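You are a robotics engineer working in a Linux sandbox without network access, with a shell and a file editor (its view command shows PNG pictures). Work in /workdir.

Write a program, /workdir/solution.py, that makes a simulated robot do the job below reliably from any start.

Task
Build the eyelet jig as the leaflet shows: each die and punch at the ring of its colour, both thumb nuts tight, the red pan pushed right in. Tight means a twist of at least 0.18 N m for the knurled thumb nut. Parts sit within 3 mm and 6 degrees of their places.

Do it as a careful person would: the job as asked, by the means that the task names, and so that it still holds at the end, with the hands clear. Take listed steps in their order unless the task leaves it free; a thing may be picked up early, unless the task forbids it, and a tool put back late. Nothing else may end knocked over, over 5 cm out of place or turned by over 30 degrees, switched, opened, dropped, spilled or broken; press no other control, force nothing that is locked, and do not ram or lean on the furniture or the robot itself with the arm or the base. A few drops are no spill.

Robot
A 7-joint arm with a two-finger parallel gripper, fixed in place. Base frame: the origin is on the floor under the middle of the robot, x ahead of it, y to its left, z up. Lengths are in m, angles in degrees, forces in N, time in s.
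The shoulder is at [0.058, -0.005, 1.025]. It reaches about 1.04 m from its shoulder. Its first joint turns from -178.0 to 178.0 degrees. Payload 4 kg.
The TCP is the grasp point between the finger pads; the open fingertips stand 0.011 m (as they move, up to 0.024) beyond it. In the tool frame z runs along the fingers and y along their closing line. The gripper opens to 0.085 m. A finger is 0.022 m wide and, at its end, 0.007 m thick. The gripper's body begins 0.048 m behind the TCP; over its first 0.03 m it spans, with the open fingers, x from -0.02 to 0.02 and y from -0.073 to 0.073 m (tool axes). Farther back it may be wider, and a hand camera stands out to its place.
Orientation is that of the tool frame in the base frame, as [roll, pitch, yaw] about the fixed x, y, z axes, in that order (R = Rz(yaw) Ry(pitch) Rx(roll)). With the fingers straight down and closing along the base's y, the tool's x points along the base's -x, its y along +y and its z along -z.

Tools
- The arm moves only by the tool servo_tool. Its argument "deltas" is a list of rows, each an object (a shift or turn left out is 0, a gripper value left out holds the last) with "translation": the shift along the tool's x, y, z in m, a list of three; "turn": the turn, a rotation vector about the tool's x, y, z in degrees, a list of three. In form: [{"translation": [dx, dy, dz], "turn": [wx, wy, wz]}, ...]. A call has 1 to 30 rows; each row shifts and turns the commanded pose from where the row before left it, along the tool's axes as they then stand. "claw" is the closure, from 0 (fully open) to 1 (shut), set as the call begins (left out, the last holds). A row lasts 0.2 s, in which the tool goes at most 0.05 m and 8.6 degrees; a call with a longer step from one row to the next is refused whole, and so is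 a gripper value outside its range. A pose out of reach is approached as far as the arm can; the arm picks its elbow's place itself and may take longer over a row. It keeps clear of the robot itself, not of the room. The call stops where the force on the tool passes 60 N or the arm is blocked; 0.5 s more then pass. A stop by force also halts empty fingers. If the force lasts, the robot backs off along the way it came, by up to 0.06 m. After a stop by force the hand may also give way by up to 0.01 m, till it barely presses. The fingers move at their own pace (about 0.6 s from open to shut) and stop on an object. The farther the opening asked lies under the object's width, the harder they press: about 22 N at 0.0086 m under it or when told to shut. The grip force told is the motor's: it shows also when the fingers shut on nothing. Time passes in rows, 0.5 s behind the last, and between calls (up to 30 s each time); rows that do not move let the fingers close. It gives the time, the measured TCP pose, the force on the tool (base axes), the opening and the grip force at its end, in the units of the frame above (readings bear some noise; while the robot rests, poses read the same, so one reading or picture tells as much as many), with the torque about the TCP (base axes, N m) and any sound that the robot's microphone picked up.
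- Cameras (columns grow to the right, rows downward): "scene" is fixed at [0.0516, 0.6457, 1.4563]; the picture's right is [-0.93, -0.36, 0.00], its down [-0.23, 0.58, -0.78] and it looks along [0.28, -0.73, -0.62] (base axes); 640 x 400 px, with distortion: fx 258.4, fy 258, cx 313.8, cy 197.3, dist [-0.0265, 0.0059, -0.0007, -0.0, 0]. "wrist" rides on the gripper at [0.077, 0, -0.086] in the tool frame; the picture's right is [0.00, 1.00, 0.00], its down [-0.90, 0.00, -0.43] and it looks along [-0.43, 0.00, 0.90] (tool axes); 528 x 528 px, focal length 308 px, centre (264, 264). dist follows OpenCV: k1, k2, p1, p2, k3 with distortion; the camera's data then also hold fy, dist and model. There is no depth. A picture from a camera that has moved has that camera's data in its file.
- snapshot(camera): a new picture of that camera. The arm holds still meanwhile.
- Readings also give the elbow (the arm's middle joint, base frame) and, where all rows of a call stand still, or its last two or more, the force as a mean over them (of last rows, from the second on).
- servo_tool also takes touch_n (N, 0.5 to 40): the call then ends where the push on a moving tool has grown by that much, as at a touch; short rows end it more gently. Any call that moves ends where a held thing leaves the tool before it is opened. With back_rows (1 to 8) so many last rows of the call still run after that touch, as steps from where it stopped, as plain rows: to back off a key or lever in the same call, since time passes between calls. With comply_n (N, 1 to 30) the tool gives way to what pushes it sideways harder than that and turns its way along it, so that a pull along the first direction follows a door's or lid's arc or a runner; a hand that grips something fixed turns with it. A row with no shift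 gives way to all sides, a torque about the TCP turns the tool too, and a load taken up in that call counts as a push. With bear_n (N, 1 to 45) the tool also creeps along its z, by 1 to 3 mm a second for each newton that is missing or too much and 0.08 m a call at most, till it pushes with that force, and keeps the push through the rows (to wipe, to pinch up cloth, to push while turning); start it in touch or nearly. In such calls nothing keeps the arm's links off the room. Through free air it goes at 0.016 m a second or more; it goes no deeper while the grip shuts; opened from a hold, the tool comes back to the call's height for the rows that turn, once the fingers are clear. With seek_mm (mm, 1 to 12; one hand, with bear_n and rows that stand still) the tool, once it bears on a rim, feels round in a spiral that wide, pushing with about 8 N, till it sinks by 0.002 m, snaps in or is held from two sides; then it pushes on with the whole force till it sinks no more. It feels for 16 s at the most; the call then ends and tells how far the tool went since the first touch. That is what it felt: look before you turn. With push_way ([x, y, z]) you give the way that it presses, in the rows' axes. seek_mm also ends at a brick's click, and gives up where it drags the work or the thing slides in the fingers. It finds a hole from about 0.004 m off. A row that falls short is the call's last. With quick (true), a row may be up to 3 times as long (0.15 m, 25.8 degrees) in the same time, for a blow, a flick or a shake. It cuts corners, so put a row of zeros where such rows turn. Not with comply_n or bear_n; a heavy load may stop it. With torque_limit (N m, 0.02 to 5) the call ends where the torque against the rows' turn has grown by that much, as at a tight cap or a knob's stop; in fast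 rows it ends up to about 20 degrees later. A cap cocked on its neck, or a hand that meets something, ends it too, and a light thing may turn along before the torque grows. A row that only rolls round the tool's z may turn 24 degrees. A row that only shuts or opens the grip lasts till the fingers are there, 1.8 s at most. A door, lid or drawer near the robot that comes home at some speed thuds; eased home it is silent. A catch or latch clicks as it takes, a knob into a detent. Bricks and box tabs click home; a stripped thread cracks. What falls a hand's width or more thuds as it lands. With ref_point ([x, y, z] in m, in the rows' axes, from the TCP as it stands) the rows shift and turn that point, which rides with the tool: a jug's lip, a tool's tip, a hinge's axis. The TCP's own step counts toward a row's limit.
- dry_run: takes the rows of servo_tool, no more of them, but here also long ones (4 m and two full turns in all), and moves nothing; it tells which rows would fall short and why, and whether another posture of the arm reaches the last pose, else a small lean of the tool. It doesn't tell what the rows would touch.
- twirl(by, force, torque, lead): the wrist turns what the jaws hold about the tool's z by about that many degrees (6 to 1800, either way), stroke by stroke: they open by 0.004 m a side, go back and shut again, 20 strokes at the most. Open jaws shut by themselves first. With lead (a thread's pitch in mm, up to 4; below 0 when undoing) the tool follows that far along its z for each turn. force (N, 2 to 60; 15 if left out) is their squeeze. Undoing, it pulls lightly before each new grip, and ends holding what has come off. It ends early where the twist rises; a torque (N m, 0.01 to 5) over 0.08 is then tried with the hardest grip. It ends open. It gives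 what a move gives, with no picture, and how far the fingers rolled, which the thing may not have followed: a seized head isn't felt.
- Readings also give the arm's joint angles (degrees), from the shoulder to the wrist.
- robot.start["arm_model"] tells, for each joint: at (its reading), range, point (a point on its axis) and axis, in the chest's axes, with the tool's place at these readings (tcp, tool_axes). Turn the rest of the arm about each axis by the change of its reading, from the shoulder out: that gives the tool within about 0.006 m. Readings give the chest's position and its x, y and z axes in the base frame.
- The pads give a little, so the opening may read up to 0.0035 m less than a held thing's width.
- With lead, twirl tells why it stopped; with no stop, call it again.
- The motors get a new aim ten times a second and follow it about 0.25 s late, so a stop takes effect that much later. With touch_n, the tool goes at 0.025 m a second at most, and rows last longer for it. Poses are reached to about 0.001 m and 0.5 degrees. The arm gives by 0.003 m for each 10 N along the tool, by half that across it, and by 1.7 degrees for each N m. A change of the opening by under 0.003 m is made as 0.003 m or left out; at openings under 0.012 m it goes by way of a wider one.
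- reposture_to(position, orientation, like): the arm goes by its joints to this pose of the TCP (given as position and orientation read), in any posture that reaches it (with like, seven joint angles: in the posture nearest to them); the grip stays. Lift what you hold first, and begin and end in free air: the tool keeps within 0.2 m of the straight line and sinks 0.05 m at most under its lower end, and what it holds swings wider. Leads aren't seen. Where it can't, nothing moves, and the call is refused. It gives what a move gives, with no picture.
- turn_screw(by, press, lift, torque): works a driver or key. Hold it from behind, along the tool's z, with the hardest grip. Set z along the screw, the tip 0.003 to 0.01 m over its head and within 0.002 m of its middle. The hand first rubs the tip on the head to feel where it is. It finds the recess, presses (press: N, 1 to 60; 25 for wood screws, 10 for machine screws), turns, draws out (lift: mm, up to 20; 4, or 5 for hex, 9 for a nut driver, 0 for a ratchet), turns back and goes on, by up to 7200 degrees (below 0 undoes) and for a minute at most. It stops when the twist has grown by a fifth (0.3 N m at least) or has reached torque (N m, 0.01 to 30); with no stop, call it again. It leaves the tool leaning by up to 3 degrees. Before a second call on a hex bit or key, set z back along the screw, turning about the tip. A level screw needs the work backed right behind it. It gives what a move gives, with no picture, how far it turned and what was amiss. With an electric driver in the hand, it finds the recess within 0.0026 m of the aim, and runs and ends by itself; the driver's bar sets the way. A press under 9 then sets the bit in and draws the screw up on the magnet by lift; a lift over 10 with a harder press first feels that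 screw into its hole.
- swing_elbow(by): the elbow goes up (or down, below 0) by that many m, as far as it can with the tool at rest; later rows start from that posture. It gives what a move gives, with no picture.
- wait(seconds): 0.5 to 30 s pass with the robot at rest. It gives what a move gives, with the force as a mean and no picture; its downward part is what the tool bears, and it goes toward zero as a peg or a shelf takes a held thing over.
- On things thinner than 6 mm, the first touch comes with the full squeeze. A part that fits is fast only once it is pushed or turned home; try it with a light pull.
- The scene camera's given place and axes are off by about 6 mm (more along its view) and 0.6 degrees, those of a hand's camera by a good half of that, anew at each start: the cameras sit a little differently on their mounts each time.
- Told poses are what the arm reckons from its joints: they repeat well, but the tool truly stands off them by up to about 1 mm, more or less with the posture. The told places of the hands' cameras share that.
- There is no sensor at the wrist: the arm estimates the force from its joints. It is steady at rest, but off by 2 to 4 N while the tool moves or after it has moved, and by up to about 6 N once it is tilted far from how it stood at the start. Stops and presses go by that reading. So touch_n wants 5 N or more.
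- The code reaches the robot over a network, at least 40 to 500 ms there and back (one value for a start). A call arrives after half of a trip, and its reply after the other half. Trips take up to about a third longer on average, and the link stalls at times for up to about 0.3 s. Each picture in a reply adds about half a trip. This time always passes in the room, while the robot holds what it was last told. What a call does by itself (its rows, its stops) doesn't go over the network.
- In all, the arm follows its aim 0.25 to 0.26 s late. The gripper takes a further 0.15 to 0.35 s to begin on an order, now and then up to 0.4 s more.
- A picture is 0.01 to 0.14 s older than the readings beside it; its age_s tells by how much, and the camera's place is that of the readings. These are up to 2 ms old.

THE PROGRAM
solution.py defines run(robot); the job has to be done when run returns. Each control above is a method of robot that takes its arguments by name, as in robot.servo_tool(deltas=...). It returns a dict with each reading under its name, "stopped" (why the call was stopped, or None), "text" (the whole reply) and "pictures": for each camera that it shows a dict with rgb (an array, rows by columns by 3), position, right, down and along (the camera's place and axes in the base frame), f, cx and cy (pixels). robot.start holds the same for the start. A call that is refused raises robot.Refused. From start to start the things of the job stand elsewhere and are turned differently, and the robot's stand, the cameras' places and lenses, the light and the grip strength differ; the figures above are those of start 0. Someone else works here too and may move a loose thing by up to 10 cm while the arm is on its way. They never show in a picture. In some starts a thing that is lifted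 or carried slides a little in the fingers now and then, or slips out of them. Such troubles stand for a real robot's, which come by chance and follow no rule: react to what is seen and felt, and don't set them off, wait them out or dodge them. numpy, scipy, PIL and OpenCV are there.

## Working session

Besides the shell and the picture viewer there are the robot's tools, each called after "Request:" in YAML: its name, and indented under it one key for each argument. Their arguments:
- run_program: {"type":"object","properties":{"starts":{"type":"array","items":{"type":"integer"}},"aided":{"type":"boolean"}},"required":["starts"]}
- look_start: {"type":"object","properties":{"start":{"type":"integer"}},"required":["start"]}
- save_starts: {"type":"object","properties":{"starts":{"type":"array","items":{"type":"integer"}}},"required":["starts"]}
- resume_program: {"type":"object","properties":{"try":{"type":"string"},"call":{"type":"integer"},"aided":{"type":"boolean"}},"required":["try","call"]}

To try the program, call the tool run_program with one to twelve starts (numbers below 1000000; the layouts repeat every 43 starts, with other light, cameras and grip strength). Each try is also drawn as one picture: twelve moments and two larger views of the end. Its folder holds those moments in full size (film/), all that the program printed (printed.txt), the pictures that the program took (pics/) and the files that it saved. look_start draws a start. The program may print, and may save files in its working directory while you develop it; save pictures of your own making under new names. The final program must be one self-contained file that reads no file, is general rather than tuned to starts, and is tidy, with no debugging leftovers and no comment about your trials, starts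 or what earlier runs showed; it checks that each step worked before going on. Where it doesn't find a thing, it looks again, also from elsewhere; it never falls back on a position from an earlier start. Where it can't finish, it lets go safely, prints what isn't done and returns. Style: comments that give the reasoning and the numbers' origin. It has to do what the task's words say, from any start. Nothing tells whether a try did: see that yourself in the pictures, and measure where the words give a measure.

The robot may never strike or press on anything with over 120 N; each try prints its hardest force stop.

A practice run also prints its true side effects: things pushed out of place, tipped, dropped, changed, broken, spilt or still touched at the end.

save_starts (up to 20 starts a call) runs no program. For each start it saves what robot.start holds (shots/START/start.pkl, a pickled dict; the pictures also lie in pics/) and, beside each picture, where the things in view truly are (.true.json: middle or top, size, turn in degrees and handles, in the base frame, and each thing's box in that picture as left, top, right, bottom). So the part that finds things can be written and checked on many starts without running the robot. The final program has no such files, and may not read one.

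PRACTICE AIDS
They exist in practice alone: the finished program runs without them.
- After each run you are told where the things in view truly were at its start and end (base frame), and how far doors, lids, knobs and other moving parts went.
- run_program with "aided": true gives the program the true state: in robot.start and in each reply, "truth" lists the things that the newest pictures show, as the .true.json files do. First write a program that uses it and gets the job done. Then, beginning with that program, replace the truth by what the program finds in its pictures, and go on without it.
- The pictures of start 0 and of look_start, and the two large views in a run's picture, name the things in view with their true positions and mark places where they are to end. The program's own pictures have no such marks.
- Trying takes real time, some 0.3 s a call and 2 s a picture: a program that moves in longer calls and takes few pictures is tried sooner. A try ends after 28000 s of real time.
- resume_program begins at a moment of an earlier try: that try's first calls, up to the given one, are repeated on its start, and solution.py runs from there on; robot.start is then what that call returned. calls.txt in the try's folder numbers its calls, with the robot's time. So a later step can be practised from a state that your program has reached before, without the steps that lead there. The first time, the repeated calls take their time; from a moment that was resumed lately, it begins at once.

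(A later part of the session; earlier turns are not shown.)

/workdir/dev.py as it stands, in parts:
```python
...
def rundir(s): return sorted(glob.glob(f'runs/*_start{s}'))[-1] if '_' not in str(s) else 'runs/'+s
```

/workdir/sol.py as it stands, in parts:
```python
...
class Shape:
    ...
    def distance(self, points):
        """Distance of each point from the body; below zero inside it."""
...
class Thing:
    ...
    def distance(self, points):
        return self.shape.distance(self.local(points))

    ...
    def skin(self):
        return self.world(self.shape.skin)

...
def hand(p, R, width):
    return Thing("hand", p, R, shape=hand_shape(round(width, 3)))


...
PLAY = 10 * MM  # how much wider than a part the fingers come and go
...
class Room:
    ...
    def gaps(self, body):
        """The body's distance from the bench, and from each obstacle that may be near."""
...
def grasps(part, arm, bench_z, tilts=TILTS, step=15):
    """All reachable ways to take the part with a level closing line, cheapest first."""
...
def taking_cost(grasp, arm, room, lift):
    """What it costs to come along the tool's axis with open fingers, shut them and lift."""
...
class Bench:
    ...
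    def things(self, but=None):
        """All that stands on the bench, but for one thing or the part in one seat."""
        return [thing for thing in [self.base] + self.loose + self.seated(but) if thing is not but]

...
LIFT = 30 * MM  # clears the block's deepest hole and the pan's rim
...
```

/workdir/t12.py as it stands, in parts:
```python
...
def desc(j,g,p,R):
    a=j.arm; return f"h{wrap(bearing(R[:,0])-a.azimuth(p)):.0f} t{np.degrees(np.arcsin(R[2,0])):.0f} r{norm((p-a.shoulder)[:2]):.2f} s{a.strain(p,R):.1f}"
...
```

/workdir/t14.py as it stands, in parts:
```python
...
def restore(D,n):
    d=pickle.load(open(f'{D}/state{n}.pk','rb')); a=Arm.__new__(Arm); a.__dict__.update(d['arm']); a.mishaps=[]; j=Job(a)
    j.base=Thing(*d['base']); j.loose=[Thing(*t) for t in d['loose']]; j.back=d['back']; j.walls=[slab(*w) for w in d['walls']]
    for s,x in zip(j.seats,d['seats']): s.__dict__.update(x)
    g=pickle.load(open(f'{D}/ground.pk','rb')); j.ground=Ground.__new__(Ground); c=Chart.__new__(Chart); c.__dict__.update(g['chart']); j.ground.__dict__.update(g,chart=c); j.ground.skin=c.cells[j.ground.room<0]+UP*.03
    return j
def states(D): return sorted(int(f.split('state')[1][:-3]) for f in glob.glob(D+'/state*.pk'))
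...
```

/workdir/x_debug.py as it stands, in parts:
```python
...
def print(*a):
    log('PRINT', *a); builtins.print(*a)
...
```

```bash
cd /workdir; cat src/g_bench.py
```

```text
# ---------------------------------------------------------------------------
# Keeping track of the bench
# ---------------------------------------------------------------------------

TOUCH = 6  # N; the force estimate wanders by up to 4 N while the arm moves


class Seat:
    """A part's place on the base (mm); the part first meets the jig `entry` short of it.

    `short` is how far the part in the seat is from its place, and None while the seat is empty.
    """

    def __init__(self, kind, colour, place, entry):
        self.kind, self.colour = kind, colour
        self.place, self.entry = np.array(place) * MM, entry * MM
        self.way = np.array([0.0, -1.0, 0.0]) if kind == "pan" else UP
        self.short, self.done = None, False

    def part(self, base, short=0.0):
        return Thing(self.kind, base.world(self.place + self.way * short), base.R, self.colour)

    def takes(self, part):
        return (part.kind, part.colour) == (self.kind, self.colour)

    def goals(self, base):
        if self.kind == "pan":
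            return [pan_goal(base)]
        part = self.part(base)
        return [Goal(part.at(part.p, rot(2, turn) @ part.R), from_above(self.entry + 7 * MM))
                for turn in range(0, 360, 180 if self.kind == "bridge" else 15)]

    def measure(self, base, views, others, shorts=None):
        """The likeliest of these values of `short` by the pictures, or None if no part shows.
        A part has about 0.7 mm of play in its seat."""
        shorts = np.arange(-2 * MM, self.entry + 20 * MM, MM) if shorts is None else shorts
        play = lattice(*[spread(0.7 * MM, 0.7 * MM)] * 2, [0]) @ base.R.T
        play = play[np.abs(play @ base.R @ self.way) < 1e-6]
        scores = [agreement(self.part(base, short), views, others, play).max() for short in shorts]
        short = shorts[np.argmax(scores)]
        # A nut's knurl and its like colour hide its edges against the bridge.
        score = max(scores) + 0.15 * (self.kind == "nut")
        there = recognised(score, self.part(base, short), views, others)
        return max(short, 0.0) if there and short < self.entry - 1.5 * MM else None


def leaflet_steps(brass_side):
    """The seats in the leaflet's order. The dies' shanks are 11 mm long, the spacers 30 mm."""
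    rings = (("brass", brass_side * RING_X), ("black", -brass_side * RING_X))
    studs, bridge = (-STUD_X, STUD_X), BASE_TOP + 30
    return ([Seat("pan", "red", PAN_HOME, 63)]
            + [Seat("die", colour, (x, 0, BASE_TOP - 11), 11) for colour, x in rings]
            + [Seat("spacer", "steel", (x, 0, BASE_TOP), STUD_TOP - BASE_TOP) for x in studs]
            + [Seat("bridge", "steel", (0, 0, bridge), STUD_TOP - bridge)]
            + [Seat("nut", "steel", (x, 0, bridge + 16), STUD_TOP - bridge - 16) for x in studs]
            + [Seat("punch", colour, (x, 0, BASE_TOP + 10), 36) for colour, x in rings])


class Bench:
    """What is known of the bench, and the looking that keeps it up to date."""

    def __init__(self, arm):
        self.arm = arm
        self.base, self.ground, self.back = None, None, 0.0
        self.loose, self.walls, self.seats = [], [], leaflet_steps(-1)
        self.held = None  # the part in the fingers, in the tool's frame

    @property
    def in_hand(self):
        """A list with the held part, or an empty one."""
        return [carried(self.held, self.arm.p, self.arm.R)] if self.held else []

    def seated(self, but=None):
        return [seat.part(self.base, seat.short) for seat in self.seats
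                if seat.short is not None and seat is not but]

    def things(self, but=None):
        """All that stands on the bench, but for one thing or the part in one seat."""
        return [thing for thing in [self.base] + self.loose + self.seated(but) if thing is not but]

    def stage(self):
        """The unfinished seats of the leaflet's current step."""
        todo = [seat for seat in self.seats if not seat.done]
        return [seat for seat in todo if seat.kind == todo[0].kind]

    def missing(self):
        wanted = [(seat.kind, seat.colour) for seat in self.seats if seat.short is None]
        for part in self.loose:
            if (part.kind, part.colour) in wanted:
                wanted.remove((part.kind, part.colour))
        return wanted

    def room(self, things):
        return Room(things, self.walls + [self.ground] * bool(self.ground), self.base.p[2])

    def travel(self, route):
        for first in range(0, len(route), 30):
            stop = self.arm.follow(route[first:first + 30])
            if stop:
                raise Setback(stop)
            self.arm.raise_elbow()

    def go(self, p, R):
        route = plan_route(self.arm, self.room(self.things()), (p, R), self.arm.width, self.held,
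                           self.ground and self.ground.from_edges)
        if route is None:
            raise Setback("there is no clear way")
        self.travel(route)

    def look_at(self, target, swing, distance, lean=0, shift=(0, 0)):
        """A list with a view of the target, or an empty one if the hand can't get there."""
        arm, room = self.arm, self.room(self.things())
        for more in (0, 10, 20):
            pose = arm.gaze(target, swing, distance, lean + more, shift)
            if pose and room.gaps(hand(*pose, OPEN)).min() > AMPLE:
                route = plan_route(arm, room, pose, arm.width)
                if route is not None:
                    self.travel(route)
                    return [arm.look()]
        return []

    def look_about(self, target, distance):
        """Views of the target from four sides."""
        side = self.side()
        self.arm.grip(OPEN)
        return [view for swing, lean in ((125, 0), (45, 20), (-45, 0), (-125, 20))
                for view in self.look_at(target, side * swing, distance, lean)]

    def side(self):
        """+1 or -1: the way in which the camera is now swung round from the far side."""
        return math.copysign(1, wrap(bearing(self.arm.R[:, 0]) - self.arm.azimuth(self.arm.p)))

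    def find_base(self):
        """Looks ahead, left and right from shoulder height, which is above the leaflets."""
        arm = self.arm
        height = arm.shoulder[2] + 0.055
        arm.line(np.r_[arm.aim_p[:2], max(arm.aim_p[2], height)])
        arm.grip(OPEN)
        for azimuth, radius in itertools.product((12, 45, -20), (0.5, 0.42)):
            R = rot(2, azimuth) @ rot(1, -8) @ tool_frame(self.side() * 90)
            arm.repose(np.r_[(arm.shoulder + level(azimuth) * radius)[:2], height], R)
            view = arm.look()
            self.base = spot_base(view)
            if self.base:
                self.walls, self.back = find_leaflets([view], self.base, arm.azimuth(self.base.p))
                return
        raise Setback("the base is not to be seen")

    def fit_mount(self, views, freedom):
        """Fits the base and the camera's mount together. The mount's likely error is the robot's."""
        likely, found = np.diag([4 * MM] * 3 + [0.006] * 3), []
        for view in views:
            score, base = fit(self.base, [view], (), 9 * MM, spread(2, 1), freedom_of(z=5))
            found += matches(base, [view], (), 1.5) if score > 0.5 else []
        if len(found) < 4:
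            raise Setback("the base is not where it seemed")
        self.base = settle_on(self.base, found, freedom, 1.0, likely)
        views = [match[0] for match in found]
        for reach in (3.0, 2.0, 1.5):
            found = matches(self.base, views, (), reach)
            self.base = settle_on(self.base, found, freedom, reach / 3, likely)
        if min(agreement(self.base, [view])[0] for view in views) < 0.5:
            raise Setback("the base was moved")

    def feel_height(self):
        """Pictures can't tell a high bench from a low camera, so the shut fingers feel the base."""
        arm, top = self.arm, self.base.world(UP * BASE_TOP * MM)
        outward = level(arm.azimuth(top))
        across = self.base.R[:, 1] * math.copysign(1, self.base.R[:, 1] @ outward)
        p = top - across * 0.024 + UP * fingertip(0)
        poses = [(p, tool_frame(bearing(across) + turn, 0)) for turn in (90, -90, 0)]
        p, R = min(poses, key=lambda pose: arm.strain(*pose) + 0.1 * norm(pose[1] - arm.R))
        self.go(p + UP * 0.07, R)
        arm.grip(0)
        touched = arm.line(p + UP * 0.025) or arm.line(p - UP * 0.02, step=2 * MM, touch_n=TOUCH)
        error = arm.p[2] - p[2]
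        arm.line(p + UP * 0.07)
        arm.grip(OPEN)
        if not touched or abs(error) > 0.019:
            raise Setback("the base's top is not where it seemed")
        self.base = self.base.at(self.base.p + UP * error)

    def scan(self, lines):
        """Views along the bench; a line is how far behind the base it runs, and the hand's lean."""
        views, R = [], rot(2, self.back)
        for behind, lean in lines:
            side = -self.side() if views else self.side()
            along = math.copysign(1, (self.arm.p - self.base.p) @ R[:, 1])
            # The parts lie within 0.3 m of the base, and the camera looks 0.1 m to one side.
            for aside in np.linspace(0.28, -0.28, 5) * along:
                views += self.look_at(self.base.p + R @ (behind, aside, 0), side * 90, 0.23, lean)
        return views

    def calibrate(self):
        """Finds the base, the bench's height and the camera's mount."""
        self.loose, self.ground = [], None
        self.arm.mount[:] = 0
        self.find_base()
        top, side, views = self.base.world(UP * BASE_TOP * MM), self.side(), []
        # Views from four sides, with the base in different corners, tell the mount's six errors.
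        for swing, shift in zip((135, 45, -45, -135), [(-0.03, 0.05), (0, -0.04)] * 2):
            views += self.look_at(top, side * swing, 0.14, shift=shift)
        self.fit_mount(views, freedom_of(z=8))
        self.feel_height()
        views += self.scan([(0.03, 0), (-0.09, 15)])
        self.fit_mount(showing(self.base, views, 12), freedom_of())
        chart = Chart(showing(self.base, views), top, 0.05, yaw=self.base.yaw)
        brass = chart.share(BRASS)
        self.seats = leaflet_steps(np.sign(brass.sum(1) @ np.sign(chart.steps)) or -1)
        return views

    def locate_base(self, views):
        score, base = fit(self.base, showing(self.base, views), self.loose + self.seated(),
                          8 * MM, spread(6, 2))
        if score < 0.55:
            found = find_parts(views, self.base.p, 0.2, [("base", "blue")], self.walls[1:])
            if not found:
                raise Setback("the base is not where it was")
            base = found[0]
        self.base = base

    def take_stock(self, views, centre, reach):
        """Forgets the loose things within reach of a point, and finds what is there now."""
        if len(showing(self.base, views)) > 1:
            self.locate_base(views)
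            for seat in self.stage():
                # A nut that was felt on its stud can't have left it.
                if seat.kind != "nut" or seat.short is None:
                    seat.short = seat.measure(self.base, showing(self.base, views), self.things(seat))
        self.loose = [part for part in self.loose if norm((part.middle - centre)[:2]) > reach
                      or len(showing(part, views)) < 3]
        wanted = self.missing() + [("block", "wood")] * all(part.kind != "block" for part in self.loose)
        self.loose += find_parts(views, centre, reach + 0.09, wanted, self.things() + self.walls[1:])

    def survey(self, views=None):
        """Looks over the whole bench; again, and from elsewhere, while a part is missing."""
        views = views or self.scan([(0.03, 0), (-0.09, 15)])
        for lines in ([], [(0.1, 25), (-0.16, 0)]):
            views += self.scan(lines)
            self.take_stock(views, self.base.p, 0.34)
            if not self.missing():
                break
        self.walls, self.back = find_leaflets(views, self.base, self.back)
        self.ground = Ground(views, self.base.p, self.back, self.things() + self.walls[1:])

    def look_round(self, spot):
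        """Brings one spot up to date, and the whole bench if a part is missing then."""
        spot = np.r_[spot[:2], self.base.p[2]]
        self.take_stock(self.look_about(spot, 0.2), spot, 0.08)
        if self.missing():
            self.survey()

    def check_base(self, view):
        """Sees that the base is where it was, unless the hand hides it."""
        others = self.things(self.base) + self.in_hand
        if len(view.outline(self.base, others)[0]) > 40:
            score, base = fit(self.base, [view], others, 2 * MM, ROUND, freedom_of(1.5, 1.5, yaw=0.5))
            if score < 0.4:
                raise Setback("the base is not where it was")
            self.base = base

    def confirm(self):
        """A last look at the finished jig. The pan and the punches are not clamped, so their
        seats are opened again if they are 3 mm out or more."""
        views = self.look_about(self.base.world(UP * BASE_TOP * MM), 0.2)
        self.locate_base(views)
        for seat in self.seats:
            if seat.kind in ("pan", "punch"):
                seat.short = seat.measure(self.base, views, self.things(seat))
                seat.done = seat.short is not None and seat.short < 2.5 * MM
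        return not self.stage()
```

```bash
cd /workdir; cat src/h_job.py
```

```text
# ---------------------------------------------------------------------------
# The job
# ---------------------------------------------------------------------------

LIFT = 30 * MM  # clears the block's deepest hole and the pan's rim
PITCH = 1.25  # mm; the studs are M8
TIGHT = 0.2  # N m; the task's 0.18 and a tenth more
TIGHTEST = 0.35  # N m; more than the pads can put on the knurl


class Job(Bench):
    """The handling of the parts."""

    def __init__(self, arm):
        super().__init__(arm)
        self.spot = None  # where the hand is at work
        self.width = None  # the opening on the held part
        self.origin = None  # where the held part was taken

    def move(self, p, R=None, **options):
        stop = self.arm.line(p, R, **options)
        if stop:
            raise Setback(stop)

    def lost(self):
        """Whether the fingers have shut further than the held part lets them."""
        return self.arm.width < self.width - 4 * MM

    def hover(self, grasp):
        """Goes to where the fingers start toward a part, and has a last look."""
        self.spot = grasp.p
        self.go(grasp.p - grasp.R[:, 2] * HOVER, grasp.R)
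        self.arm.grip(grasp.width + PLAY)
        return self.arm.look()

    def take(self, part, grasp):
        """Comes along the tool's axis and grips the part."""
        arm = self.arm
        p, R = grasp.pose_for(part)
        self.move(p - R[:, 2] * HOVER * 0.7, R)
        arm.trim()
        self.move(p, step=4 * MM, touch_n=TOUCH + 2)
        arm.trim()
        self.width = arm.grip(0)
        # The pads give by up to 3.5 mm.
        if not -4 * MM < self.width - grasp.width < 2.5 * MM:
            arm.grip(grasp.width + PLAY)
            raise Setback(f"the fingers missed the {part}")
        # The fingers have drawn the part to their middle.
        held = part.at((part.p - arm.p) @ arm.R, grasp.held.R)
        self.held = held.at(np.r_[held.p[0], grasp.held.p[1], held.p[2]])

    def seize(self, part, grasp):
        """Grips a loose part. It is looked at before and after, as it may be moved at any time."""
        arm, view, others = self.arm, self.hover(grasp), self.things(part)
        upright = part.kind not in LARGE and abs(part.R[2, 2]) > 0.99
        score, found = fit(carried(grasp.held, grasp.p, grasp.R), [view], others, 4 * MM,
                           ROUND if upright else spread(4, 2), freedom_of(3, 3, yaw=0 if upright else 3))
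        if not recognised(score, found, [view], others):
            raise Setback(f"the {part} is not where it was")
        self.take(found, grasp)
        score, found = fit(self.in_hand[0], [arm.look()], others, 2 * MM, ROUND,
                           freedom_of(0.7, 0.7, yaw=0))
        if score < 0.3:
            self.let_go()
            raise Setback(f"the {part} has moved")
        self.held = found.at((found.p - arm.p) @ arm.R, self.held.R)

    def pick(self, part, grasp):
        self.seize(part, grasp)
        self.loose.remove(part)
        self.origin = Goal(self.in_hand[0], from_above(LIFT))
        rims = [stand.skin[:, 2].max() for stand in self.loose if stands_on(part, stand)]
        sunk = max(rims, default=0) - part.skin[:, 2].min()
        self.move(self.arm.aim_p + UP * max(sunk + 6 * MM, HEADROOM), step=6 * MM)

    def check_hold(self, view):
        """Sees how the part sits in the fingers now."""
        arm = self.arm
        if self.lost():
            raise Setback(f"the {self.held} slipped out")
        score, part = fit_held(self.in_hand[0], view, self.things(), self.width)
        if score < 0.35:
            raise Setback(f"the {self.held} has shifted in the fingers")
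        self.held = part.at((part.p - arm.p) @ arm.R, arm.R.T @ part.R)

    def let_go(self):
        """Opens the fingers and draws them up far enough for a look."""
        arm = self.arm
        arm.grip(min(self.width + PLAY, OPEN))
        self.held = None
        self.move(arm.aim_p + UP * 0.04, step=0.01)
        if arm.strain(arm.aim_p + UP * 0.015, arm.aim_R) < np.inf:
            self.move(arm.aim_p + UP * 0.015)

    def vantage(self, p, R):
        """How far above this pose the camera sees the held part past the studs."""
        for rise in (0, 0.02, 0.04, 0.06):
            part, eye = carried(self.held, p + UP * rise, R), p + UP * rise + R @ CAMERA
            hidden = self.base.shape.hides(self.base.local(part.skin), self.base.local(eye), 2 * MM)
            if hidden.mean() < 0.2 and self.arm.strain(p + UP * rise, R) < np.inf:
                return UP * rise
        return UP * 0

    def line_up(self, goal, on_base):
        """Brings the held part to the start of the goal's way. The part and the base are seen in
        one picture, so that the camera's remaining error cancels."""
        arm, was = self.arm, self.base
        self.spot = goal.part.middle
        p, R = pose_for(self.held, goal.part)
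        above = goal.way[-1] + self.vantage(p + goal.way[-1], R)
        self.go(p + above, R)
        for _ in range(3):
            view = arm.look()
            self.check_hold(view)
            part = goal.part
            if on_base:
                self.check_base(view)
                part = part.at(self.base.world(was.local(part.p)), self.base.R @ was.R.T @ part.R)
            p, R = pose_for(self.held, part)
            shift, turn = norm(p + above - arm.p), norm(turn_of(R @ arm.R.T))
            if turn > 0.05:
                grasp = Grasp(carried(self.held, p, R), p, R, self.width, 0)
                if placing_cost(grasp, goal, arm, self.room(self.things())) == np.inf:
                    raise Setback(f"the {self.held} has turned in the fingers")
            self.move(p + above, R, step=5 * MM)
            if shift < 2.5 * MM and turn < 0.03:
                break
            arm.trim()
        if above[2] > goal.way[-1][2]:
            self.move(p + goal.way[-1], step=5 * MM, touch_n=TOUCH)
        arm.trim()
        return p

    def put_down(self, goal):
        arm, drop = self.arm, goal.part.skin[:, 2].min() - self.base.p[2]
        p = self.line_up(goal, on_base=False)
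        arm.line(p - UP * 3 * MM * (drop < MM), step=2 * MM, touch_n=TOUCH)
        part = self.in_hand[0]
        if arm.p[2] > p[2] + 5 * MM:
            self.move(p + goal.way[-1])
            raise Setback(f"something is under the {part}")
        self.let_go()
        part = part.at(np.r_[part.p[:2], goal.part.p[2] - drop], goal.part.R)
        score, found = fit(part, [arm.look()], self.things(),
                           freedom=freedom_of(yaw=3 * (part.kind in LARGE)))
        self.loose.append(found)
        if goal.part.tilt > 1 or score < 0.55:
            self.look_round(found.middle)

    def spots_for(self, part, tilts, keep_free=(), drop=0.0):
        taken = [thing.skin for thing in self.things(part)] + [self.base.world(FOOTPRINT)]
        if self.seats[0].short is None:
            taken.append(self.base.world(LANE))
        return resting_goals(part, tilts, drop, self.ground, np.vstack([*taken, *keep_free]), self.arm)

    def riders(self, part):
        return [other for other in self.loose
                if part.kind in FLOORS and other is not part and stands_on(other, part)]

    def put_aside(self, part, keep_free=()):
        """Moves a part to free bench, upright if the hand can turn it so far. False if it can't."""
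        if self.riders(part):
            return self.put_aside(self.riders(part)[0], keep_free)
        # A part on its head takes two turns; a die falls on to its side from 125 degrees and less.
        ways = [(105, 1.5), (105, 4)] if part.tilt > 135 else [(0, 0)]
        ways += [(min((tilt for tilt, _ in RESTS[part.kind]), key=lambda tilt: abs(tilt - part.tilt)), 0)]
        for tilt, drop in dict.fromkeys(ways):
            # A part that stays the same way up has to go somewhere else.
            there = [part.skin] * (abs(tilt - part.tilt) < 20)
            goals = self.spots_for(part, [tilt], [*keep_free, *there], drop * MM)
            plan = plan_transfer(part, goals, self.arm, self.room(self.things(part)), LIFT)
            if plan:
                self.pick(part, plan[0])
                self.put_down(plan[1])
                return True
        return False

    def clear_round(self, thing, keep_free):
        """Moves the nearest loose part that can be moved away from a thing."""
        near = [(thing.distance(part.skin).min(), part) for part in self.loose
                if part is not thing and part.kind != "block"]
        keep_free = keep_free + [thing.middle + lattice(*[spread(0.06, 0.01)] * 2, [0])]
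        return any(gap < 0.07 and self.put_aside(part, keep_free)
                   for gap, part in sorted(near, key=lambda pair: pair[0]))

    def slide(self, site, grasp):
        """The base is too heavy to lift at arm's length; it is eased by 2 mm and slid."""
        arm = self.arm
        self.seize(self.base, grasp)
        poses = [pose_for(self.held, stop) for stop in sliding(self.in_hand[0], site)]
        # Friction keeps the arm about 5 mm behind its aim, so it goes on by as much and comes back.
        stop = (arm.follow([(p + UP * 2 * MM, R) for p, R in poses])
                or arm.line(2 * arm.aim_p - np.r_[arm.p[:2], arm.aim_p[2]]) or arm.line(poses[-1][0]))
        now = self.in_hand[0]
        self.base = now.at(np.r_[now.p[:2], self.base.p[2]], rot(2, now.yaw))
        self.spot = self.base.p
        self.let_go()
        if stop:
            raise Setback(stop)
        self.look_round(self.base.p)

    def hemmed_in(self, part, site):
        """Whether the base at this site would leave the upright hand no way to a long part."""
        room = self.room([site])
        return part.kind in LARGE and all(
            room.crowding([hand(grasp.p, grasp.R, grasp.width + PLAY)]) == np.inf
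            for grasp in grasps(part, self.arm, self.base.p[2], [0])[:4])

    def make_way(self):
        """Takes one step toward a base within reach and a free lane for the pan, if there is need."""
        fixed = [part for part in self.loose if part.kind == "block"]
        parts = [part for part in self.loose if part.kind != "block"]
        plan = plan_site(self.base, self.seats[0].short is None, fixed, parts, self.ground,
                         self.arm, self.room(fixed))
        if plan is None:
            raise Setback("there is no room to build in")
        site, swept, lane = plan
        blockers = [part for part in parts if in_the_way(part, swept)
                    or (part.kind != "pan" and in_the_way(part, lane))
                    or (len(swept) and self.hemmed_in(part, site))]
        if not blockers and not len(swept):
            return False
        if any(self.put_aside(part, [swept, lane]) for part in blockers):
            return True
        grasp = not blockers and plan_slide(self.base, site, self.arm,
                                            self.room(self.things(self.base)))
        if grasp:
            self.slide(site, grasp)
        elif not any(self.clear_round(thing, [swept, lane]) for thing in blockers or [self.base]):
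            raise Setback("the way for the base can't be cleared")
        return True

    def to_go(self, seat):
        """How far the held part is short of its place, by the arm's reckoning."""
        return (self.in_hand[0].p - seat.part(self.base).p) @ self.base.R @ seat.way

    def drive(self, seat):
        """Pushes the held part in till it bears, feeling for the hole where it meets a rim.
        Returns how far short of its place it bears, or None if that isn't where it should."""
        arm, way, before = self.arm, self.base.R @ seat.way, np.inf
        # A nut stops on the thread's start, 7.3 mm short; the stud's tip is 4.7 mm higher.
        near = {"nut": 10, "pan": 2}.get(seat.kind, 3.5) * MM
        while True:
            # A leaning hand gives way before the force is up, and then just falls behind its aim.
            arm.line(arm.aim_p - way * (self.to_go(seat) + 5 * MM), step=2.5 * MM, touch_n=TOUCH)
            short = self.to_go(seat)
            if self.lost():
                raise Setback(f"the {self.held} slipped out")
            if not near < short < before - 1.5 * MM:
                break
            arm.seek(-way)
            # The arm gives by 2.5 mm under the push.
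            self.move(arm.aim_p + way * 3 * MM)
            before = short
        behind = (arm.p - arm.aim_p) @ way
        if behind > MM:
            self.move(arm.aim_p + way * behind)
        return short if -3.5 * MM < short < near else None

    def inspect(self, seat, short):
        """Lets go, and sees that the part stays where the arm felt it. A nut is only felt."""
        self.let_go()
        view, seat.short = self.arm.look(), short
        self.check_base(view)
        others = self.things(seat)
        in_sight = len(view.outline(seat.part(self.base), others)[0]) > 25
        if seat.kind != "nut" and in_sight and seat.measure(self.base, [view], others, [0]) is None:
            raise Setback(f"the {seat.kind} is not in its seat")

    def fit_in(self, part, grasp, goal, seat):
        self.pick(part, grasp)
        for _ in range(3):
            p = self.line_up(goal, on_base=True)
            if seat.kind == "pan":
                self.move(p + goal.way[-2], step=8 * MM, touch_n=TOUCH)
                self.arm.trim()
            short = self.drive(seat)
            if short is not None:
                self.inspect(seat, short if seat.kind == "nut" else 0.0)
                seat.done = seat.kind != "nut"
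                return
            for shift in goal.way[-2:]:
                self.move(p + shift, step=8 * MM)
        raise Setback(f"the {part} does not go in")

    def fasten(self, seat):
        """Grips a part that is in its seat but not home, and turns or pushes it home."""
        arm, part, room = self.arm, seat.part(self.base, seat.short), self.room(self.things(seat))
        costs = [(grasp.cost + taking_cost(grasp, arm, room, 0) + norm(grasp.R - arm.R) / 4, grasp)
                 for grasp in grasps(part, arm, part.p[2], [0])]
        cost, grasp = min(costs, key=lambda pair: pair[0], default=(np.inf, None))
        if cost == np.inf:
            raise Setback(f"the {part} is out of reach")
        self.check_base(self.hover(grasp))
        short, seat.short = seat.short, None
        self.take(part.at(seat.part(self.base, short).p, grasp.R @ grasp.held.R), grasp)
        seat.short = short
        try:
            home = self.screw_down(seat) if seat.kind == "nut" else self.drive(seat) is not None
        except Setback:
            home = False
        if not home:
            self.let_go()
            raise Setback(f"the {part} does not go home")
        self.inspect(seat, 0.0)
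        seat.done = True

    def screw_down(self, seat):
        """Runs the nut down, counting its turns. True if it took the twist, on the bridge."""
        arm = self.arm
        for _ in range(6):
            # The hand follows the thread down to the reckoned end, and no further.
            turns = seat.short / MM / PITCH
            by, lead = (min(turns * 360 + 120, 1080), PITCH) if turns > 0.25 else (360, 0)
            rolled, tight = arm.twirl(by, TIGHT, lead)
            seat.short = max(seat.short - rolled / 360 * PITCH * MM, 0.0)
            # The hand drifts by a millimetre or two in each call.
            self.move(seat.part(self.base, seat.short).p + UP * self.held.p[2],
                      tool_frame(bearing(arm.R[:, 0])))
            arm.trim()
            if tight and seat.short < 2 * MM:
                arm.twirl(45, TIGHTEST, 0)
                return True
        return False

    def step(self):
        """Takes the next step of the leaflet, or one that makes it possible."""
        stage = self.stage()
        for seat in stage:
            if seat.short is not None:
                return self.fasten(seat)
        if self.make_way():
            return
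        parts = [part for part in self.loose if any(seat.takes(part) for seat in stage)]
        if not parts:
            raise Setback(f"no {stage[0].kind} is to be seen")
        # A far part needs a leaning hand, which has more room before its fellow is in.
        parts.sort(key=lambda part: -norm(part.p - self.arm.shoulder))
        for part, seat in itertools.product(parts, stage):
            if seat.takes(part) and not self.riders(part):
                plan = plan_transfer(part, seat.goals(self.base), self.arm,
                                     self.room(self.things(part)), LIFT)
                if plan:
                    return self.fit_in(part, *plan, seat)
        if not any(self.put_aside(part) or self.clear_round(part, []) for part in parts):
            raise Setback(f"the {parts[0]} can't be gripped")

    def back_off(self):
        """Sees whether the hand still holds its part, and draws it up or back, whichever is freer."""
        arm, room = self.arm, self.room(self.things())
        if self.held:
            arm.grip(0)
            if self.lost():
                self.held, self.spot = None, arm.p

        def freedom(way):
            return min(room.gaps(hand(arm.p + way * far, arm.R, arm.width)).min()
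                       for far in (0.01, 0.02, 0.03, 0.04))

        if arm.aim_p[2] - self.base.p[2] < 0.15:
            way = max((UP, -arm.aim_R[:, 2]), key=freedom)
            arm.line(arm.aim_p + way * 0.04, step=4 * MM, touch_n=TOUCH + 2)

    def set_down(self):
        """Sets the held part on free bench any way up, by touch, as its hold may be in doubt."""
        arm, part = self.arm, self.in_hand[0]
        grasp, room = Grasp(part, arm.p, arm.R, self.width, 0), self.room(self.things())
        goals = (goal for tilts in ([0], [90, -90], [180])
                 for goal in self.spots_for(part, tilts, drop=MM * (tilts != [0]))
                 if placing_cost(grasp, goal, arm, room) < np.inf)
        goal = next(goals, self.origin)
        p, R = pose_for(self.held, goal.part)
        self.spot = goal.part.middle
        self.go(p + UP * 0.02, R)
        arm.line(p - UP * 2 * MM, step=2 * MM, touch_n=TOUCH)
        self.loose += self.in_hand
        self.let_go()

    def recover(self):
        self.back_off()
        spots = [self.spot]
        if self.held:
            self.set_down()
            spots += [self.spot] * int(norm((self.spot - spots[0])[:2]) > 0.06)
        for spot in reversed(spots):
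            self.look_round(spot)


def run(robot):
    job = Job(Arm(robot))
    trouble, setbacks = False, 0
    # Ten seats take some twenty rounds with all the clearing and turning that may be needed.
    for _ in range(80):
        try:
            if job.ground is None:
                job.survey(job.calibrate())
                job.spot = job.base.p
            elif trouble:
                job.recover()
            elif job.stage():
                todo = job.stage()
                job.step()
                setbacks *= todo == job.stage()
            elif job.confirm():
                print("The jig is built.")
                return
            trouble = False
        except (Setback, robot.Refused) as why:
            print(f"Setback: {why}")
            trouble, setbacks = True, setbacks + (3 if job.ground and job.missing() else 1)
            job.arm.mishaps.append((job.arm.p, job.arm.R))
            if setbacks > 8:
                break
    try:
        if job.held:
            job.back_off()
        if job.held:
            job.set_down()
    except (Setback, robot.Refused) as why:
        print(f"Setback: {why}")
    job.arm.line(job.arm.aim_p + UP * 0.08)
    print("Not done:", ", ".join(f"{seat.colour} {seat.kind}" for seat in job.seats if not seat.done))
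```

```bash
cd /workdir; cat x_debug.py t14.py t12.py build.sh lg.sh ll.sh ed.py vw.py; ls runs | tail -40
```

```text
# ---- debugging only ----
import pickle, builtins, time, traceback
np.set_printoptions(precision=1, suppress=True, linewidth=200)
_L = open('log.txt', 'w'); _J = []; _N = [0]; _D = [0]; _META = []
def log(*a):
    t = _J[0].arm.reply['time_s'] if _J else 0
    builtins.print(f"{t:6.1f} " + '  ' * _D[0], *a, file=_L, flush=True)
def print(*a):
    log('PRINT', *a); builtins.print(*a)
def _s(x):
    if isinstance(x, Thing): return f"<{x} {x.p*1000} y{x.yaw:.0f} t{x.tilt:.0f}>"
    if isinstance(x, Seat): return f"[{x.colour} {x.kind} {x.place[0]*1000:.0f}]"
    if isinstance(x, Grasp): return f"G(h{bearing(x.R[:,0]):.0f} t{np.degrees(np.arcsin(x.R[2,0])):.0f} held{x.held.p*1000})"
    if isinstance(x, Goal): return 'Goal' + _s(x.part)
    if isinstance(x, (bool, float, int, str, np.bool_)) or x is None: return str(x)
    return '.'
def _wrap(cls, name, after=None):
    f = getattr(cls, name)
    def g(self, *a, **k):
        if not _J: _J.append(self)
        log(name, *map(_s, a)); _D[0] += 1
        try:
            r = f(self, *a, **k)
            if after: log('->', after(self, r, *a))
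            return r
        finally: _D[0] -= 1
    setattr(cls, name, g)
for n in 'find_base calibrate look_round pick put_down put_aside clear_round slide fit_in fasten recover set_down line_up let_go'.split(): _wrap(Job, n)
_wrap(Job, 'fit_mount', lambda s, r, *a: f"{_s(s.base)} {s.arm.mount[:3]*1000} {np.degrees(s.arm.mount[3:])}")
_wrap(Job, 'feel_height', lambda s, r: _s(s.base))
_wrap(Job, 'take_stock', lambda s, r, *a: ' '.join(map(_s, s.things())) + f" missing {s.missing()}")
_wrap(Job, 'take', lambda s, r, *a: f"w{s.width*1000:.1f} f{s.arm.reply['grip_force']} held{s.held.p*1000}")
_wrap(Job, 'drive', lambda s, r, seat: f"{r is not None} rel{s.base.local(carried(s.held,s.arm.p,s.arm.R).p)*1000-seat.place*1000}")
_wrap(Job, 'inspect')
_wrap(Job, 'screw_down', lambda s, r, seat: f"{r} {seat.short*1000:.1f}")
_wrap(Job, 'confirm', lambda s, r: r)
_wrap(Job, 'survey', lambda s, r, *a: _s(s.seats[1]))
_measure = Seat.measure
def measure(self, base, views, others, shorts=None):
    r = _measure(self, base, views, others, shorts); part = self.part(base, r or 0)
    log('measure', _s(self), None if r is None else round(r * 1000, 1), f"a{agreement(part, views, others)[0]:.2f} p{paint_share(part, views, others, PAINT[self.colour]):.2f}")
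    return r
Seat.measure = measure
def _fwrap(name, show):
    f = globals()[name]
    def g(*a, **k):
        r = f(*a, **k)
        if sys._getframe(1).f_code.co_name in ('seize', 'check_base', 'check_hold', 'put_down', 'locate_base'):
            log(name, show(r, *a))
            if name in ('fit', 'fit_held'): _META.append(dict(fn=sys._getframe(1).f_code.co_name, n=_N[0], before=_plain(a[0]), after=_plain(r[1]), score=r[0], others=[_plain(o) for o in a[2]]))
        return r
    globals()[name] = g
import sys
def _plain(t): return (t.kind, t.p, t.R, t.colour)
def _diff(r, t, *a):
    R = _J[0].arm.R
    return f"{t} {r[0]:.2f} d{(r[1].p-t.p)@R*1000} turn{np.degrees(turn_of(r[1].R@t.R.T)@R)}"
_fwrap('fit', _diff); _fwrap('fit_held', _diff)
_look = Arm.look
def look(self):
    o = self.robot.snapshot(camera="wrist"); pic = o["pictures"]["wrist"]; _N[0] += 1
    cv2.imwrite(f'v{_N[0]:03d}.png', pic['rgb'][:, :, ::-1])
    _META.append(dict(fn='look', n=_N[0], pic={k: v for k, v in pic.items() if k != 'rgb'}, p=self.p, R=self.R, width=self.width, mount=self.mount.copy(), truth=o.get('truth')))
    pickle.dump(_META, open('meta.pk', 'wb'))
    if _J[0].ground: log('look', _N[0])
    return View(pic, self.p, self.R, self.width, self.mount)
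Arm.look = look
_read = Arm.read; _C = [0]
def read(self, o):
    r = _read(self, o); _C[0] += 1
    extra = [l for l in o['text'].split('\n') if l.split(':')[0] not in ('time_s','position','orientation','ft_force','torque','grip_width','grip_force','joint angles','elbow','chest position','chest axes','stops so far','mean force') and not l.startswith('joints allow') and l.strip()]
    if _J and (extra or o['stopped']) and sys._getframe(1).f_code.co_name != 'raise_elbow': log('  !', self.p*1000, 'F', o['ft_force'], [e[:90] for e in extra])
    if _J: builtins.print(f"{o['time_s']:.1f} #{_C[0]+_N[0]-1}", sys._getframe(1).f_code.co_name, self.p*1000, 'F', o['ft_force'], 'T', o['torque'], 'w', o['grip_width'], 'q', o['joint angles'], o['stopped'] or '', file=_K, flush=True)
    return r
_K = open('moves.txt', 'w'); Arm.read = read
_step = Job.step
def step(self):
    n = _C[0] + _N[0] - 1; g = self.ground; v = g.chart.views, g.chart.flags, g.chart.layers; rb = self.arm.robot
    g.chart.views = g.chart.flags = g.chart.layers = self.arm.robot = None; rep = self.arm.reply; self.arm.reply = {k: x for k, x in rep.items() if k != 'pictures'}
    if not os.path.exists('ground.pk'): pickle.dump(g.__dict__ | dict(chart=g.chart.__dict__), open('ground.pk', 'wb'))
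    pickle.dump(dict(arm=self.arm.__dict__, base=_plain(self.base), loose=[_plain(t) for t in self.loose], back=self.back, walls=[(w.kind, w.p, w.R, w.shape.boxes[0]) for w in self.walls], seats=[s.__dict__ for s in self.seats]), open(f'state{n}.pk', 'wb'))
    g.chart.views, g.chart.flags, g.chart.layers = v; self.arm.robot = rb; self.arm.reply = rep
    log('STEP', n); _step(self)
Job.step = step
def restore(robot, D, n):
    d = pickle.load(open(f'{D}/state{n}.pk', 'rb')); a = Arm.__new__(Arm); a.__dict__.update(d['arm']); a.robot = robot; j = Job(a)
    j.base = Thing(*d['base']); j.loose = [Thing(*t) for t in d['loose']]; j.back = d['back']; j.walls = [slab(*w) for w in d['walls']]
    for s, x in zip(j.seats, d['seats']): s.__dict__.update(x)
    g = pickle.load(open(f'{D}/ground.pk', 'rb')); j.ground = Ground.__new__(Ground); c = Chart.__new__(Chart); c.__dict__.update(g['chart']); j.ground.__dict__.update(g, chart=c); j.ground.skin = c.cells[j.ground.room < 0] + UP * 0.03
    _J.append(j); return j
import os
_run = run
def run(robot):
    t = time.process_time()
    try: _run(robot)
    except Exception: log(traceback.format_exc()); raise
    finally:
        pickle.dump(_META, open('meta.pk', 'wb')); builtins.print('cpu', round(time.process_time() - t), 't', _J[0].arm.reply['time_s'], 'looks', _N[0], 'done', sum(s.done for s in _J[0].seats))
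# t14.py run state : offline dry run from a logged state; prints plans and route statistics
from t12 import *
def restore(D,n):
    d=pickle.load(open(f'{D}/state{n}.pk','rb')); a=Arm.__new__(Arm); a.__dict__.update(d['arm']); a.mishaps=[]; j=Job(a)
    j.base=Thing(*d['base']); j.loose=[Thing(*t) for t in d['loose']]; j.back=d['back']; j.walls=[slab(*w) for w in d['walls']]
    for s,x in zip(j.seats,d['seats']): s.__dict__.update(x)
    g=pickle.load(open(f'{D}/ground.pk','rb')); j.ground=Ground.__new__(Ground); c=Chart.__new__(Chart); c.__dict__.update(g['chart']); j.ground.__dict__.update(g,chart=c); j.ground.skin=c.cells[j.ground.room<0]+UP*.03
    return j
def states(D): return sorted(int(f.split('state')[1][:-3]) for f in glob.glob(D+'/state*.pk'))
def dry(j):
    log=[]; patch(j,log); a=j.arm; tr=j.travel; R=[]
    def travel(route):
        if route:
            room=j.room(j.things()); b=lambda P:[hand(*P,a.width)]+([carried(j.held,*P)] if j.held else [])
            g=[min(room.gaps(x).min() for x in b(P)) for P in route]; P=[(a.aim_p,a.aim_R)]+route
            st=max(norm(x[0]-y[0]) for x,y in zip(P,P[1:])); tn=max(np.degrees(norm(turn_of(x[1].T@y[1]))) for x,y in zip(P,P[1:]))
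            assert st<.05 and tn<8.6,(st,tn)
            s=f"n{len(route)} g{min(g)*1000:.0f}"
            if j.held: h=np.array([carried(j.held,*P).skin[:,2].min()-j.base.p[2] for P in route])*1000; s+=f" hi{(h>40).sum()} max{h.max():.0f}"
            R.append(s)
        tr(route)
    j.travel=travel
    try:
        for k in range(25):
            if not j.stage(): break
            t=time.time(); R.clear(); j.step(); log[-1]+=f" {R} {time.time()-t:.0f}s".replace("'",'')
    except Setback as e: log.append(f'  SETBACK {e}')
    return log
if __name__=='__main__':
    D=rundir(sys.argv[1]); j=restore(D,states(D)[int(sys.argv[2])]); print('\n'.join(dry(j)))
# offline dry run of the decision logic on the datasets
from dev import *
import sys,time,sol,re
class FR:
    def __init__(s,st): s.start=st
def fake(D):
    F=pickle.load(open(D+'/found.pk','rb')); V,th,z,T=scene(D)
    st=pickle.load(open('shots/%d/start.pkl'%(int(D.split('start')[1])%43),'rb'))
    j=Job(Arm(FR(st))); j.base=F['things'][0]; j.loose=F['things'][1:]; j.walls=F['L']; j.back=F['back']
    j.ground=Ground(V,j.base.p,j.back,j.things()+j.walls[1:])
    j.arm.aim_p=j.arm.p=j.base.p+[-.1,0,.25]; j.arm.aim_R=j.arm.R=tool_frame(90)
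    return j
def desc(j,g,p,R):
    a=j.arm; return f"h{wrap(bearing(R[:,0])-a.azimuth(p)):.0f} t{np.degrees(np.arcsin(R[2,0])):.0f} r{norm((p-a.shoulder)[:2]):.2f} s{a.strain(p,R):.1f}"
def patch(j,log):
    a=j.arm
    def travel(route):
        if route: a.aim_p,a.aim_R=a.p,a.R=route[-1]
    j.travel=travel
    def pick(part,g):
        j.go(g.p-g.R[:,2]*HOVER,g.R); room=j.room(j.things(part)); j.loose.remove(part); j.held=g.held; a.width=j.width=g.width
        a.aim_p=a.p=g.p+UP*LIFT; j.g=g
        log.append(f"  {str(part):12s}{part.tilt:4.0f} {desc(j,g,g.p,g.R)} c{g.cost:.1f} gap{room.gaps(hand(g.p,g.R,g.width+PLAY))[1:].min()*1000:.0f}")
    def carry(goal):
        p,R=j.g.pose_for(goal.part); j.go(p+goal.way[-1],R); j.held=None; a.aim_p=a.p=p+UP*.055; a.width=j.g.width+PLAY
        log[-1]+=f" -> {desc(j,j.g,p,R)} gap{j.room(j.things()).gaps(hand(p,R,a.width))[1:].min()*1000:.0f}"
    def put_down(goal): carry(goal); g=goal.part; m=at_rest(g.kind,g.colour,68); Rz=rot(2,g.yaw); j.loose.append(g if abs(g.tilt-105)>1 else m.at(np.r_[g.middle[:2],j.base.p[2]]+Rz@m.p,Rz@m.R)); log[-1]+=f" ASIDE tilt{goal.part.tilt:.0f} c{goal.cost:.1f}"
    def fit_in(part,g,goal,seat): pick(part,g); carry(goal); seat.short=0; seat.done=True
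    def slide(site,g):
        j.go(g.p-g.R[:,2]*HOVER,g.R); log.append(f"  SLIDE {(site.p-j.base.p)[:2]*1000} {wrap(site.yaw-j.base.yaw):.0f} c{g.cost:.1f}"); j.base=site
        p,R=g.pose_for(site); a.aim_p=a.p=p+UP*.055; a.aim_R=a.R=R
    j.pick,j.put_down,j.fit_in,j.slide=pick,put_down,fit_in,slide
if __name__=='__main__':
  for D in dataset()[int(sys.argv[1]):int(sys.argv[2])]:
    j=fake(D); log=[]; patch(j,log); t0=time.time()
    try:
        for k in range(25):
            if not j.stage(): break
            t=time.time(); j.step(); log[-1]+=f" {time.time()-t:.0f}s"
    except Setback as e: log.append(f'  SETBACK {e}')
    print(D,int(D.split('start')[1])%43,len(j.loose),round(time.time()-t0)); print('\n'.join(l for l in log if len(sys.argv)>3 or 'ASIDE' in l or 'SL' in l or 'SETB' in l),flush=True)
#!/bin/bash
cd /workdir; cat src/[a-z]_*.py > sol.py; cp sol.py solution.py
if [ -n "$1" ]; then cat "$1" >> solution.py; fi
#!/bin/bash
# lg.sh start [before] : the lines before each Setback
D=$(ls -d runs/*_start$1 | tail -1)
grep -v "line_up\|let_go\|      take <" $D/log.txt | grep -B${2:-4} "PRINT Setback\|Traceback" | cut -c1-${3:-150} | sed 's/  */ /g'
#!/bin/bash
# ll.sh start t0 t1 [width]: log between robot times
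D=$(ls -d runs/*_start$1 | tail -1)
awk -v a=$2 -v b=$3 '$1>=a && $1<=b' $D/log.txt | grep -v "line_up\|let_go\|  take <\|   pick <\|  look [0-9]*$\|STEP\|look_round\|take_stock\|inspect\| drive \|measure.*None\|approached as far" | sed 's/  */ /g; s/ turn\[-*0. -*0. -*0.\]//; s/stopped in row [0-9]*: the force on.*/TOUCH/; s/\[ /[/g; s/ \]/]/g' | cut -c1-${4:-150}
def sub(path, a, b):
    path = '/workdir/' + (path if '/' in path or path.startswith('x_') else 'src/' + path)
    s = open(path).read()
    assert s.count(a) == 1, (path, s.count(a), a[:60])
    open(path, 'w').write(s.replace(a, b))
def between(path, a, b, new):
    """replace from the start of a up to (not including) b"""
    path = '/workdir/' + (path if '/' in path or path.startswith('x_') else 'src/' + path)
    s = open(path).read()
    assert s.count(a) == 1, (path, s.count(a), a[:60])
    i = s.index(a); j = s.index(b, i + len(a)) if b else len(s)
    open(path, 'w').write(s[:i] + new + s[j:])
# vw.py start n[:zoom] ... (or start/n[:zoom]) : pictures with the fits made in them
from dev import *
import sys
ims=[]; args=sys.argv[1:]
if '/' not in args[0]: args=[args[0]+'/'+a for a in args[1:]]
for a in args:
    r,a=a.split('/'); D=rundir(r); M=meta(D)
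    n,*z=a.split(':'); n=int(n); v=view_of(D,n,M); F=[x for x in M if x['fn']!='look' and x['n']==n]; th=[T_(x['after']) for x in F]
    X=(th[0].middle if th and th[0].kind!='base' else v.tool_p+v.tool_R[:,2]*.04) if z else None
    ims.append(overlay(v,th,X,int(z[0]) if z else 60,450 if len(args)<7 else 360,[T_(o) for x in F[:1] for o in x['others'] if o[0] not in [t.kind for t in th]]))
show(ims,min(len(ims),3 if len(ims)<7 else 4))
006_start24
007_start1
008_start1
009_start1
010_start43
010_start69
010_start79
011_start43
011_start69
011_start79
012_start45
012_start47
012_start48
012_start55
012_start56
012_start64
012_start67
012_start68
012_start71
012_start81
012_start83
012_start85
013_start2
014_start11
014_start2
014_start9
015_start2
016_start2
017_start2
018_start43
018_start48
018_start55
018_start71
019_start48
020_start43
020_start47
020_start48
020_start64
020_start67
020_start69
```

```bash
cd /workdir; ./build.sh x_debug.py; cat > t15.py <<'EOF'
from t14 import *
D=rundir('69'); j=restore(D,states(D)[-1])
print(j.base.p, j.base.yaw)
for t in j.loose: print(t, (t.middle*1000).round(1), round(t.yaw), round(t.tilt), t.skin[:,2].min()-j.base.p[2])
print([(s.kind,s.short,s.done) for s in j.seats])
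part=[t for t in j.loose if t.kind=='spacer' and t.tilt>45][0]
room=j.room(j.things(part))
G=grasps(part,j.arm,room.bench_z)
print(len(G))
import collections
for g in G[:12]:
    h=hand(g.p,g.R,g.width+PLAY)
    print(desc(j,g,g.p,g.R), round(g.cost,1), taking_cost(g,j.arm,room,LIFT), (room.gaps(h)*1000).round(1), h.shape.distance(g.held.skin).min())
print(sum(taking_cost(g,j.arm,room,LIFT)<np.inf for g in G))
EOF
OMP_NUM_THREADS=1 python3 t15.py; cat dev.py
```

```text
[ 0.71 -0.02  0.74] -89.52075214137209
block [718.2 196.4 753.6] 86 0 0.0
brass punch [892.5 179.  773.4] 0 0 1.1102230246251565e-16
black punch [951.  149.9 773.4] 0 0 1.1102230246251565e-16
bridge [ 658.2 -152.5  749.6] -15 0 0.0
nut [ 686.  -218.5  748.6] 0 0 0.0
spacer [ 611.4 -296.3  751. ] 123 89 0.0
nut [620.9 111.5 748.6] 0 0 0.0
[('pan', 0.0, True), ('die', 0.0, True), ('die', 0.0, True), ('spacer', 0.0, True), ('spacer', None, False), ('bridge', None, False), ('nut', None, False), ('nut', None, False), ('punch', None, False), ('punch', None, False)]
245
h60 t0 r0.63 s0.0 0.0 inf [  2.9 324.5 210.7 181.5 620.9  -7.4] 0.004799999999999999
h60 t0 r0.63 s0.0 0.0 inf [  4.9 324.5 211.5 182.5 621.2  -7.4] 0.004799999999999999
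h-120 t0 r0.63 s0.0 0.0 inf [  2.9 364.3 213.  211.9 652.5  -7.4] 0.004799999999999999
h-120 t0 r0.63 s0.0 0.0 inf [  4.9 364.3 213.7 212.6 652.7  -7.4] 0.004799999999999999
h60 t0 r0.63 s0.0 1.0 inf [  6.9 324.5 212.4 183.5 621.5  -7.4] 0.004799999999999999
h-120 t0 r0.63 s0.0 1.0 inf [  6.9 364.3 214.4 213.4 652.9  -7.4] 0.004799999999999999
h61 t10 r0.63 s0.0 1.2 inf [  3.  341.9 223.7 203.9 637.   -7.1] 0.004799999999999955
h60 t-10 r0.63 s0.0 1.2 inf [  3.  296.4 198.1 161.9 602.3  -7.9] 0.004799999999999954
h-120 t10 r0.63 s0.0 1.2 inf [  3.  328.7 203.7 199.6 640.9  -7.9] 0.004799999999999954
h-119 t-10 r0.63 s0.0 1.2 inf [  3.  379.4 223.7 222.5 662.8  -7.1] 0.004799999999999955
h60 t0 r0.63 s0.0 1.3 inf [  2.9 321.1 209.2 178.5 618.   -6.8] 0.004799999999999999
h61 t0 r0.63 s0.0 1.3 inf [  2.9 327.8 212.2 184.4 623.8  -7.1] 0.004799999999999997
0
import pickle,numpy as np,cv2,glob,json,os
import sol as S
from sol import *
np.set_printoptions(precision=2,suppress=True,linewidth=170)
def load(f,mount,width=0.085):
    d=pickle.load(open(f,'rb')); v=View(d['pic'],d['p'],d['R'],d.get('width',width),mount); v.truth=d.get('truth'); v.name=f; return v
def overlay(v,things,X=None,half=60,out=390,others=()):
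    if X is None: c=v.centre; half=264
    else: c=v.project(np.array(X))
    s=out/(2*half); M=np.array([[s,0,out/2-c[0]*s],[0,s,out/2-c[1]*s]])
    im=cv2.warpAffine((v.rgb*(0.6+0.4*v.clear[...,None])).astype('u1')[:,:,::-1],M,(out,out),flags=cv2.INTER_CUBIC)
    im=(255*(im/255.)**0.75).astype('u1')
    for t in things:
        p,n=v.outline(t,list(things)+list(others))
        if len(p):
            for u in v.project(t.world(p))@M[:,:2].T+M[:,2]: cv2.circle(im,tuple(np.round(u*16).astype(int)),14 if s>1.5 else 8,(255,0,255),-1,cv2.LINE_AA,4)
    return im
def show(ims,cols=4,f='pics/m.png'):
    ims=list(ims)
    while len(ims)%cols: ims.append(ims[0]*0)
    cv2.imwrite(f,np.vstack([np.hstack(ims[i:i+cols]) for i in range(0,len(ims),cols)]))
KINDS={'eyelet jig base':('base','blue'),'slug pan':('pan','red'),'brass die':('die','brass'),'black die':('die','black'),'brass punch':('punch','brass'),'black punch':('punch','black'),
       'guide bridge':('bridge','steel'),'spacer tube':('spacer','steel'),'knurled thumb nut':('nut','steel'),'punch block':('block','wood')}
def from_truth(t):
    k,c=KINDS[t['name']]; R=rot(2,t['yaw'])@rot(0,t['tilt']); th=Thing(k,[0,0,0],R,c)
    return th.at(np.array(t['centre'])-R@th.shape.middle)
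def dataset():
    return sorted(glob.glob('runs/01[12]_start*'),key=lambda s:int(s.split('start')[1]))
def truth_of(D):
    T={}
    for f in sorted(glob.glob(D+'/*.pkl')):
        for t in pickle.load(open(f,'rb'))['truth']: T[(t['name'],tuple(t['centre']))]=t
    return list(T.values())
def scene(D,pat='[CSW]*'):
    m=np.load(D+'/mount.npy'); mount=m[:6].copy(); T=truth_of(D)
    th=[from_truth(t) for t in T if t['name'] in KINDS]; th=[t.at(t.p+[0,0,m[6]-.74]) for t in th]
    return [load(f,mount) for f in sorted(glob.glob(D+'/'+pat+'.pkl'))],th,m[6],T
def layout_truth(s):
    T={}
    for k in (s,s+43):
        for c in('scene','wrist'):
            f=f'shots/{k}/pics/000_{c}.true.json'
            if os.path.exists(f):
                for t in json.load(open(f))['things']: T[(t['name'],tuple(t['centre']))]=t
    for D in dataset():
        if int(D.split('start')[1])%43==s:
            for t in truth_of(D): T[(t['name'],tuple(t['centre']))]=t
    return list(T.values())
PAL={GREEN:(70,130,70),BLUE:(220,120,30),RED:(40,40,230),WOOD:(70,140,200),BRASS:(0,240,255),GREY:(170,170,170),BROWN:(70,80,110)}
def flagim(f):
    im=np.zeros(f.shape+(3,),'u1')
    for k,c in PAL.items(): im[f&k>0]=c
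    im[f&DARK>0]=(60,0,60)
    return im
def meta(D): return pickle.load(open(D+'/meta.pk','rb'))
def view_of(D,n,M=None):
    m=[x for x in (M or meta(D)) if x['fn']=='look' and x['n']==n][0]; pic=dict(m['pic']); pic['rgb']=cv2.imread(f'{D}/v{n:03d}.png')[:,:,::-1].copy()
    v=View(pic,m['p'],m['R'],m['width'],m['mount']); v.truth=m['truth']; return v
def T_(t): return Thing(t[0],t[1],t[2],t[3]) if t[0] in SHAPES else None
def rundir(s): return sorted(glob.glob(f'runs/*_start{s}'))[-1] if '_' not in str(s) else 'runs/'+s
```

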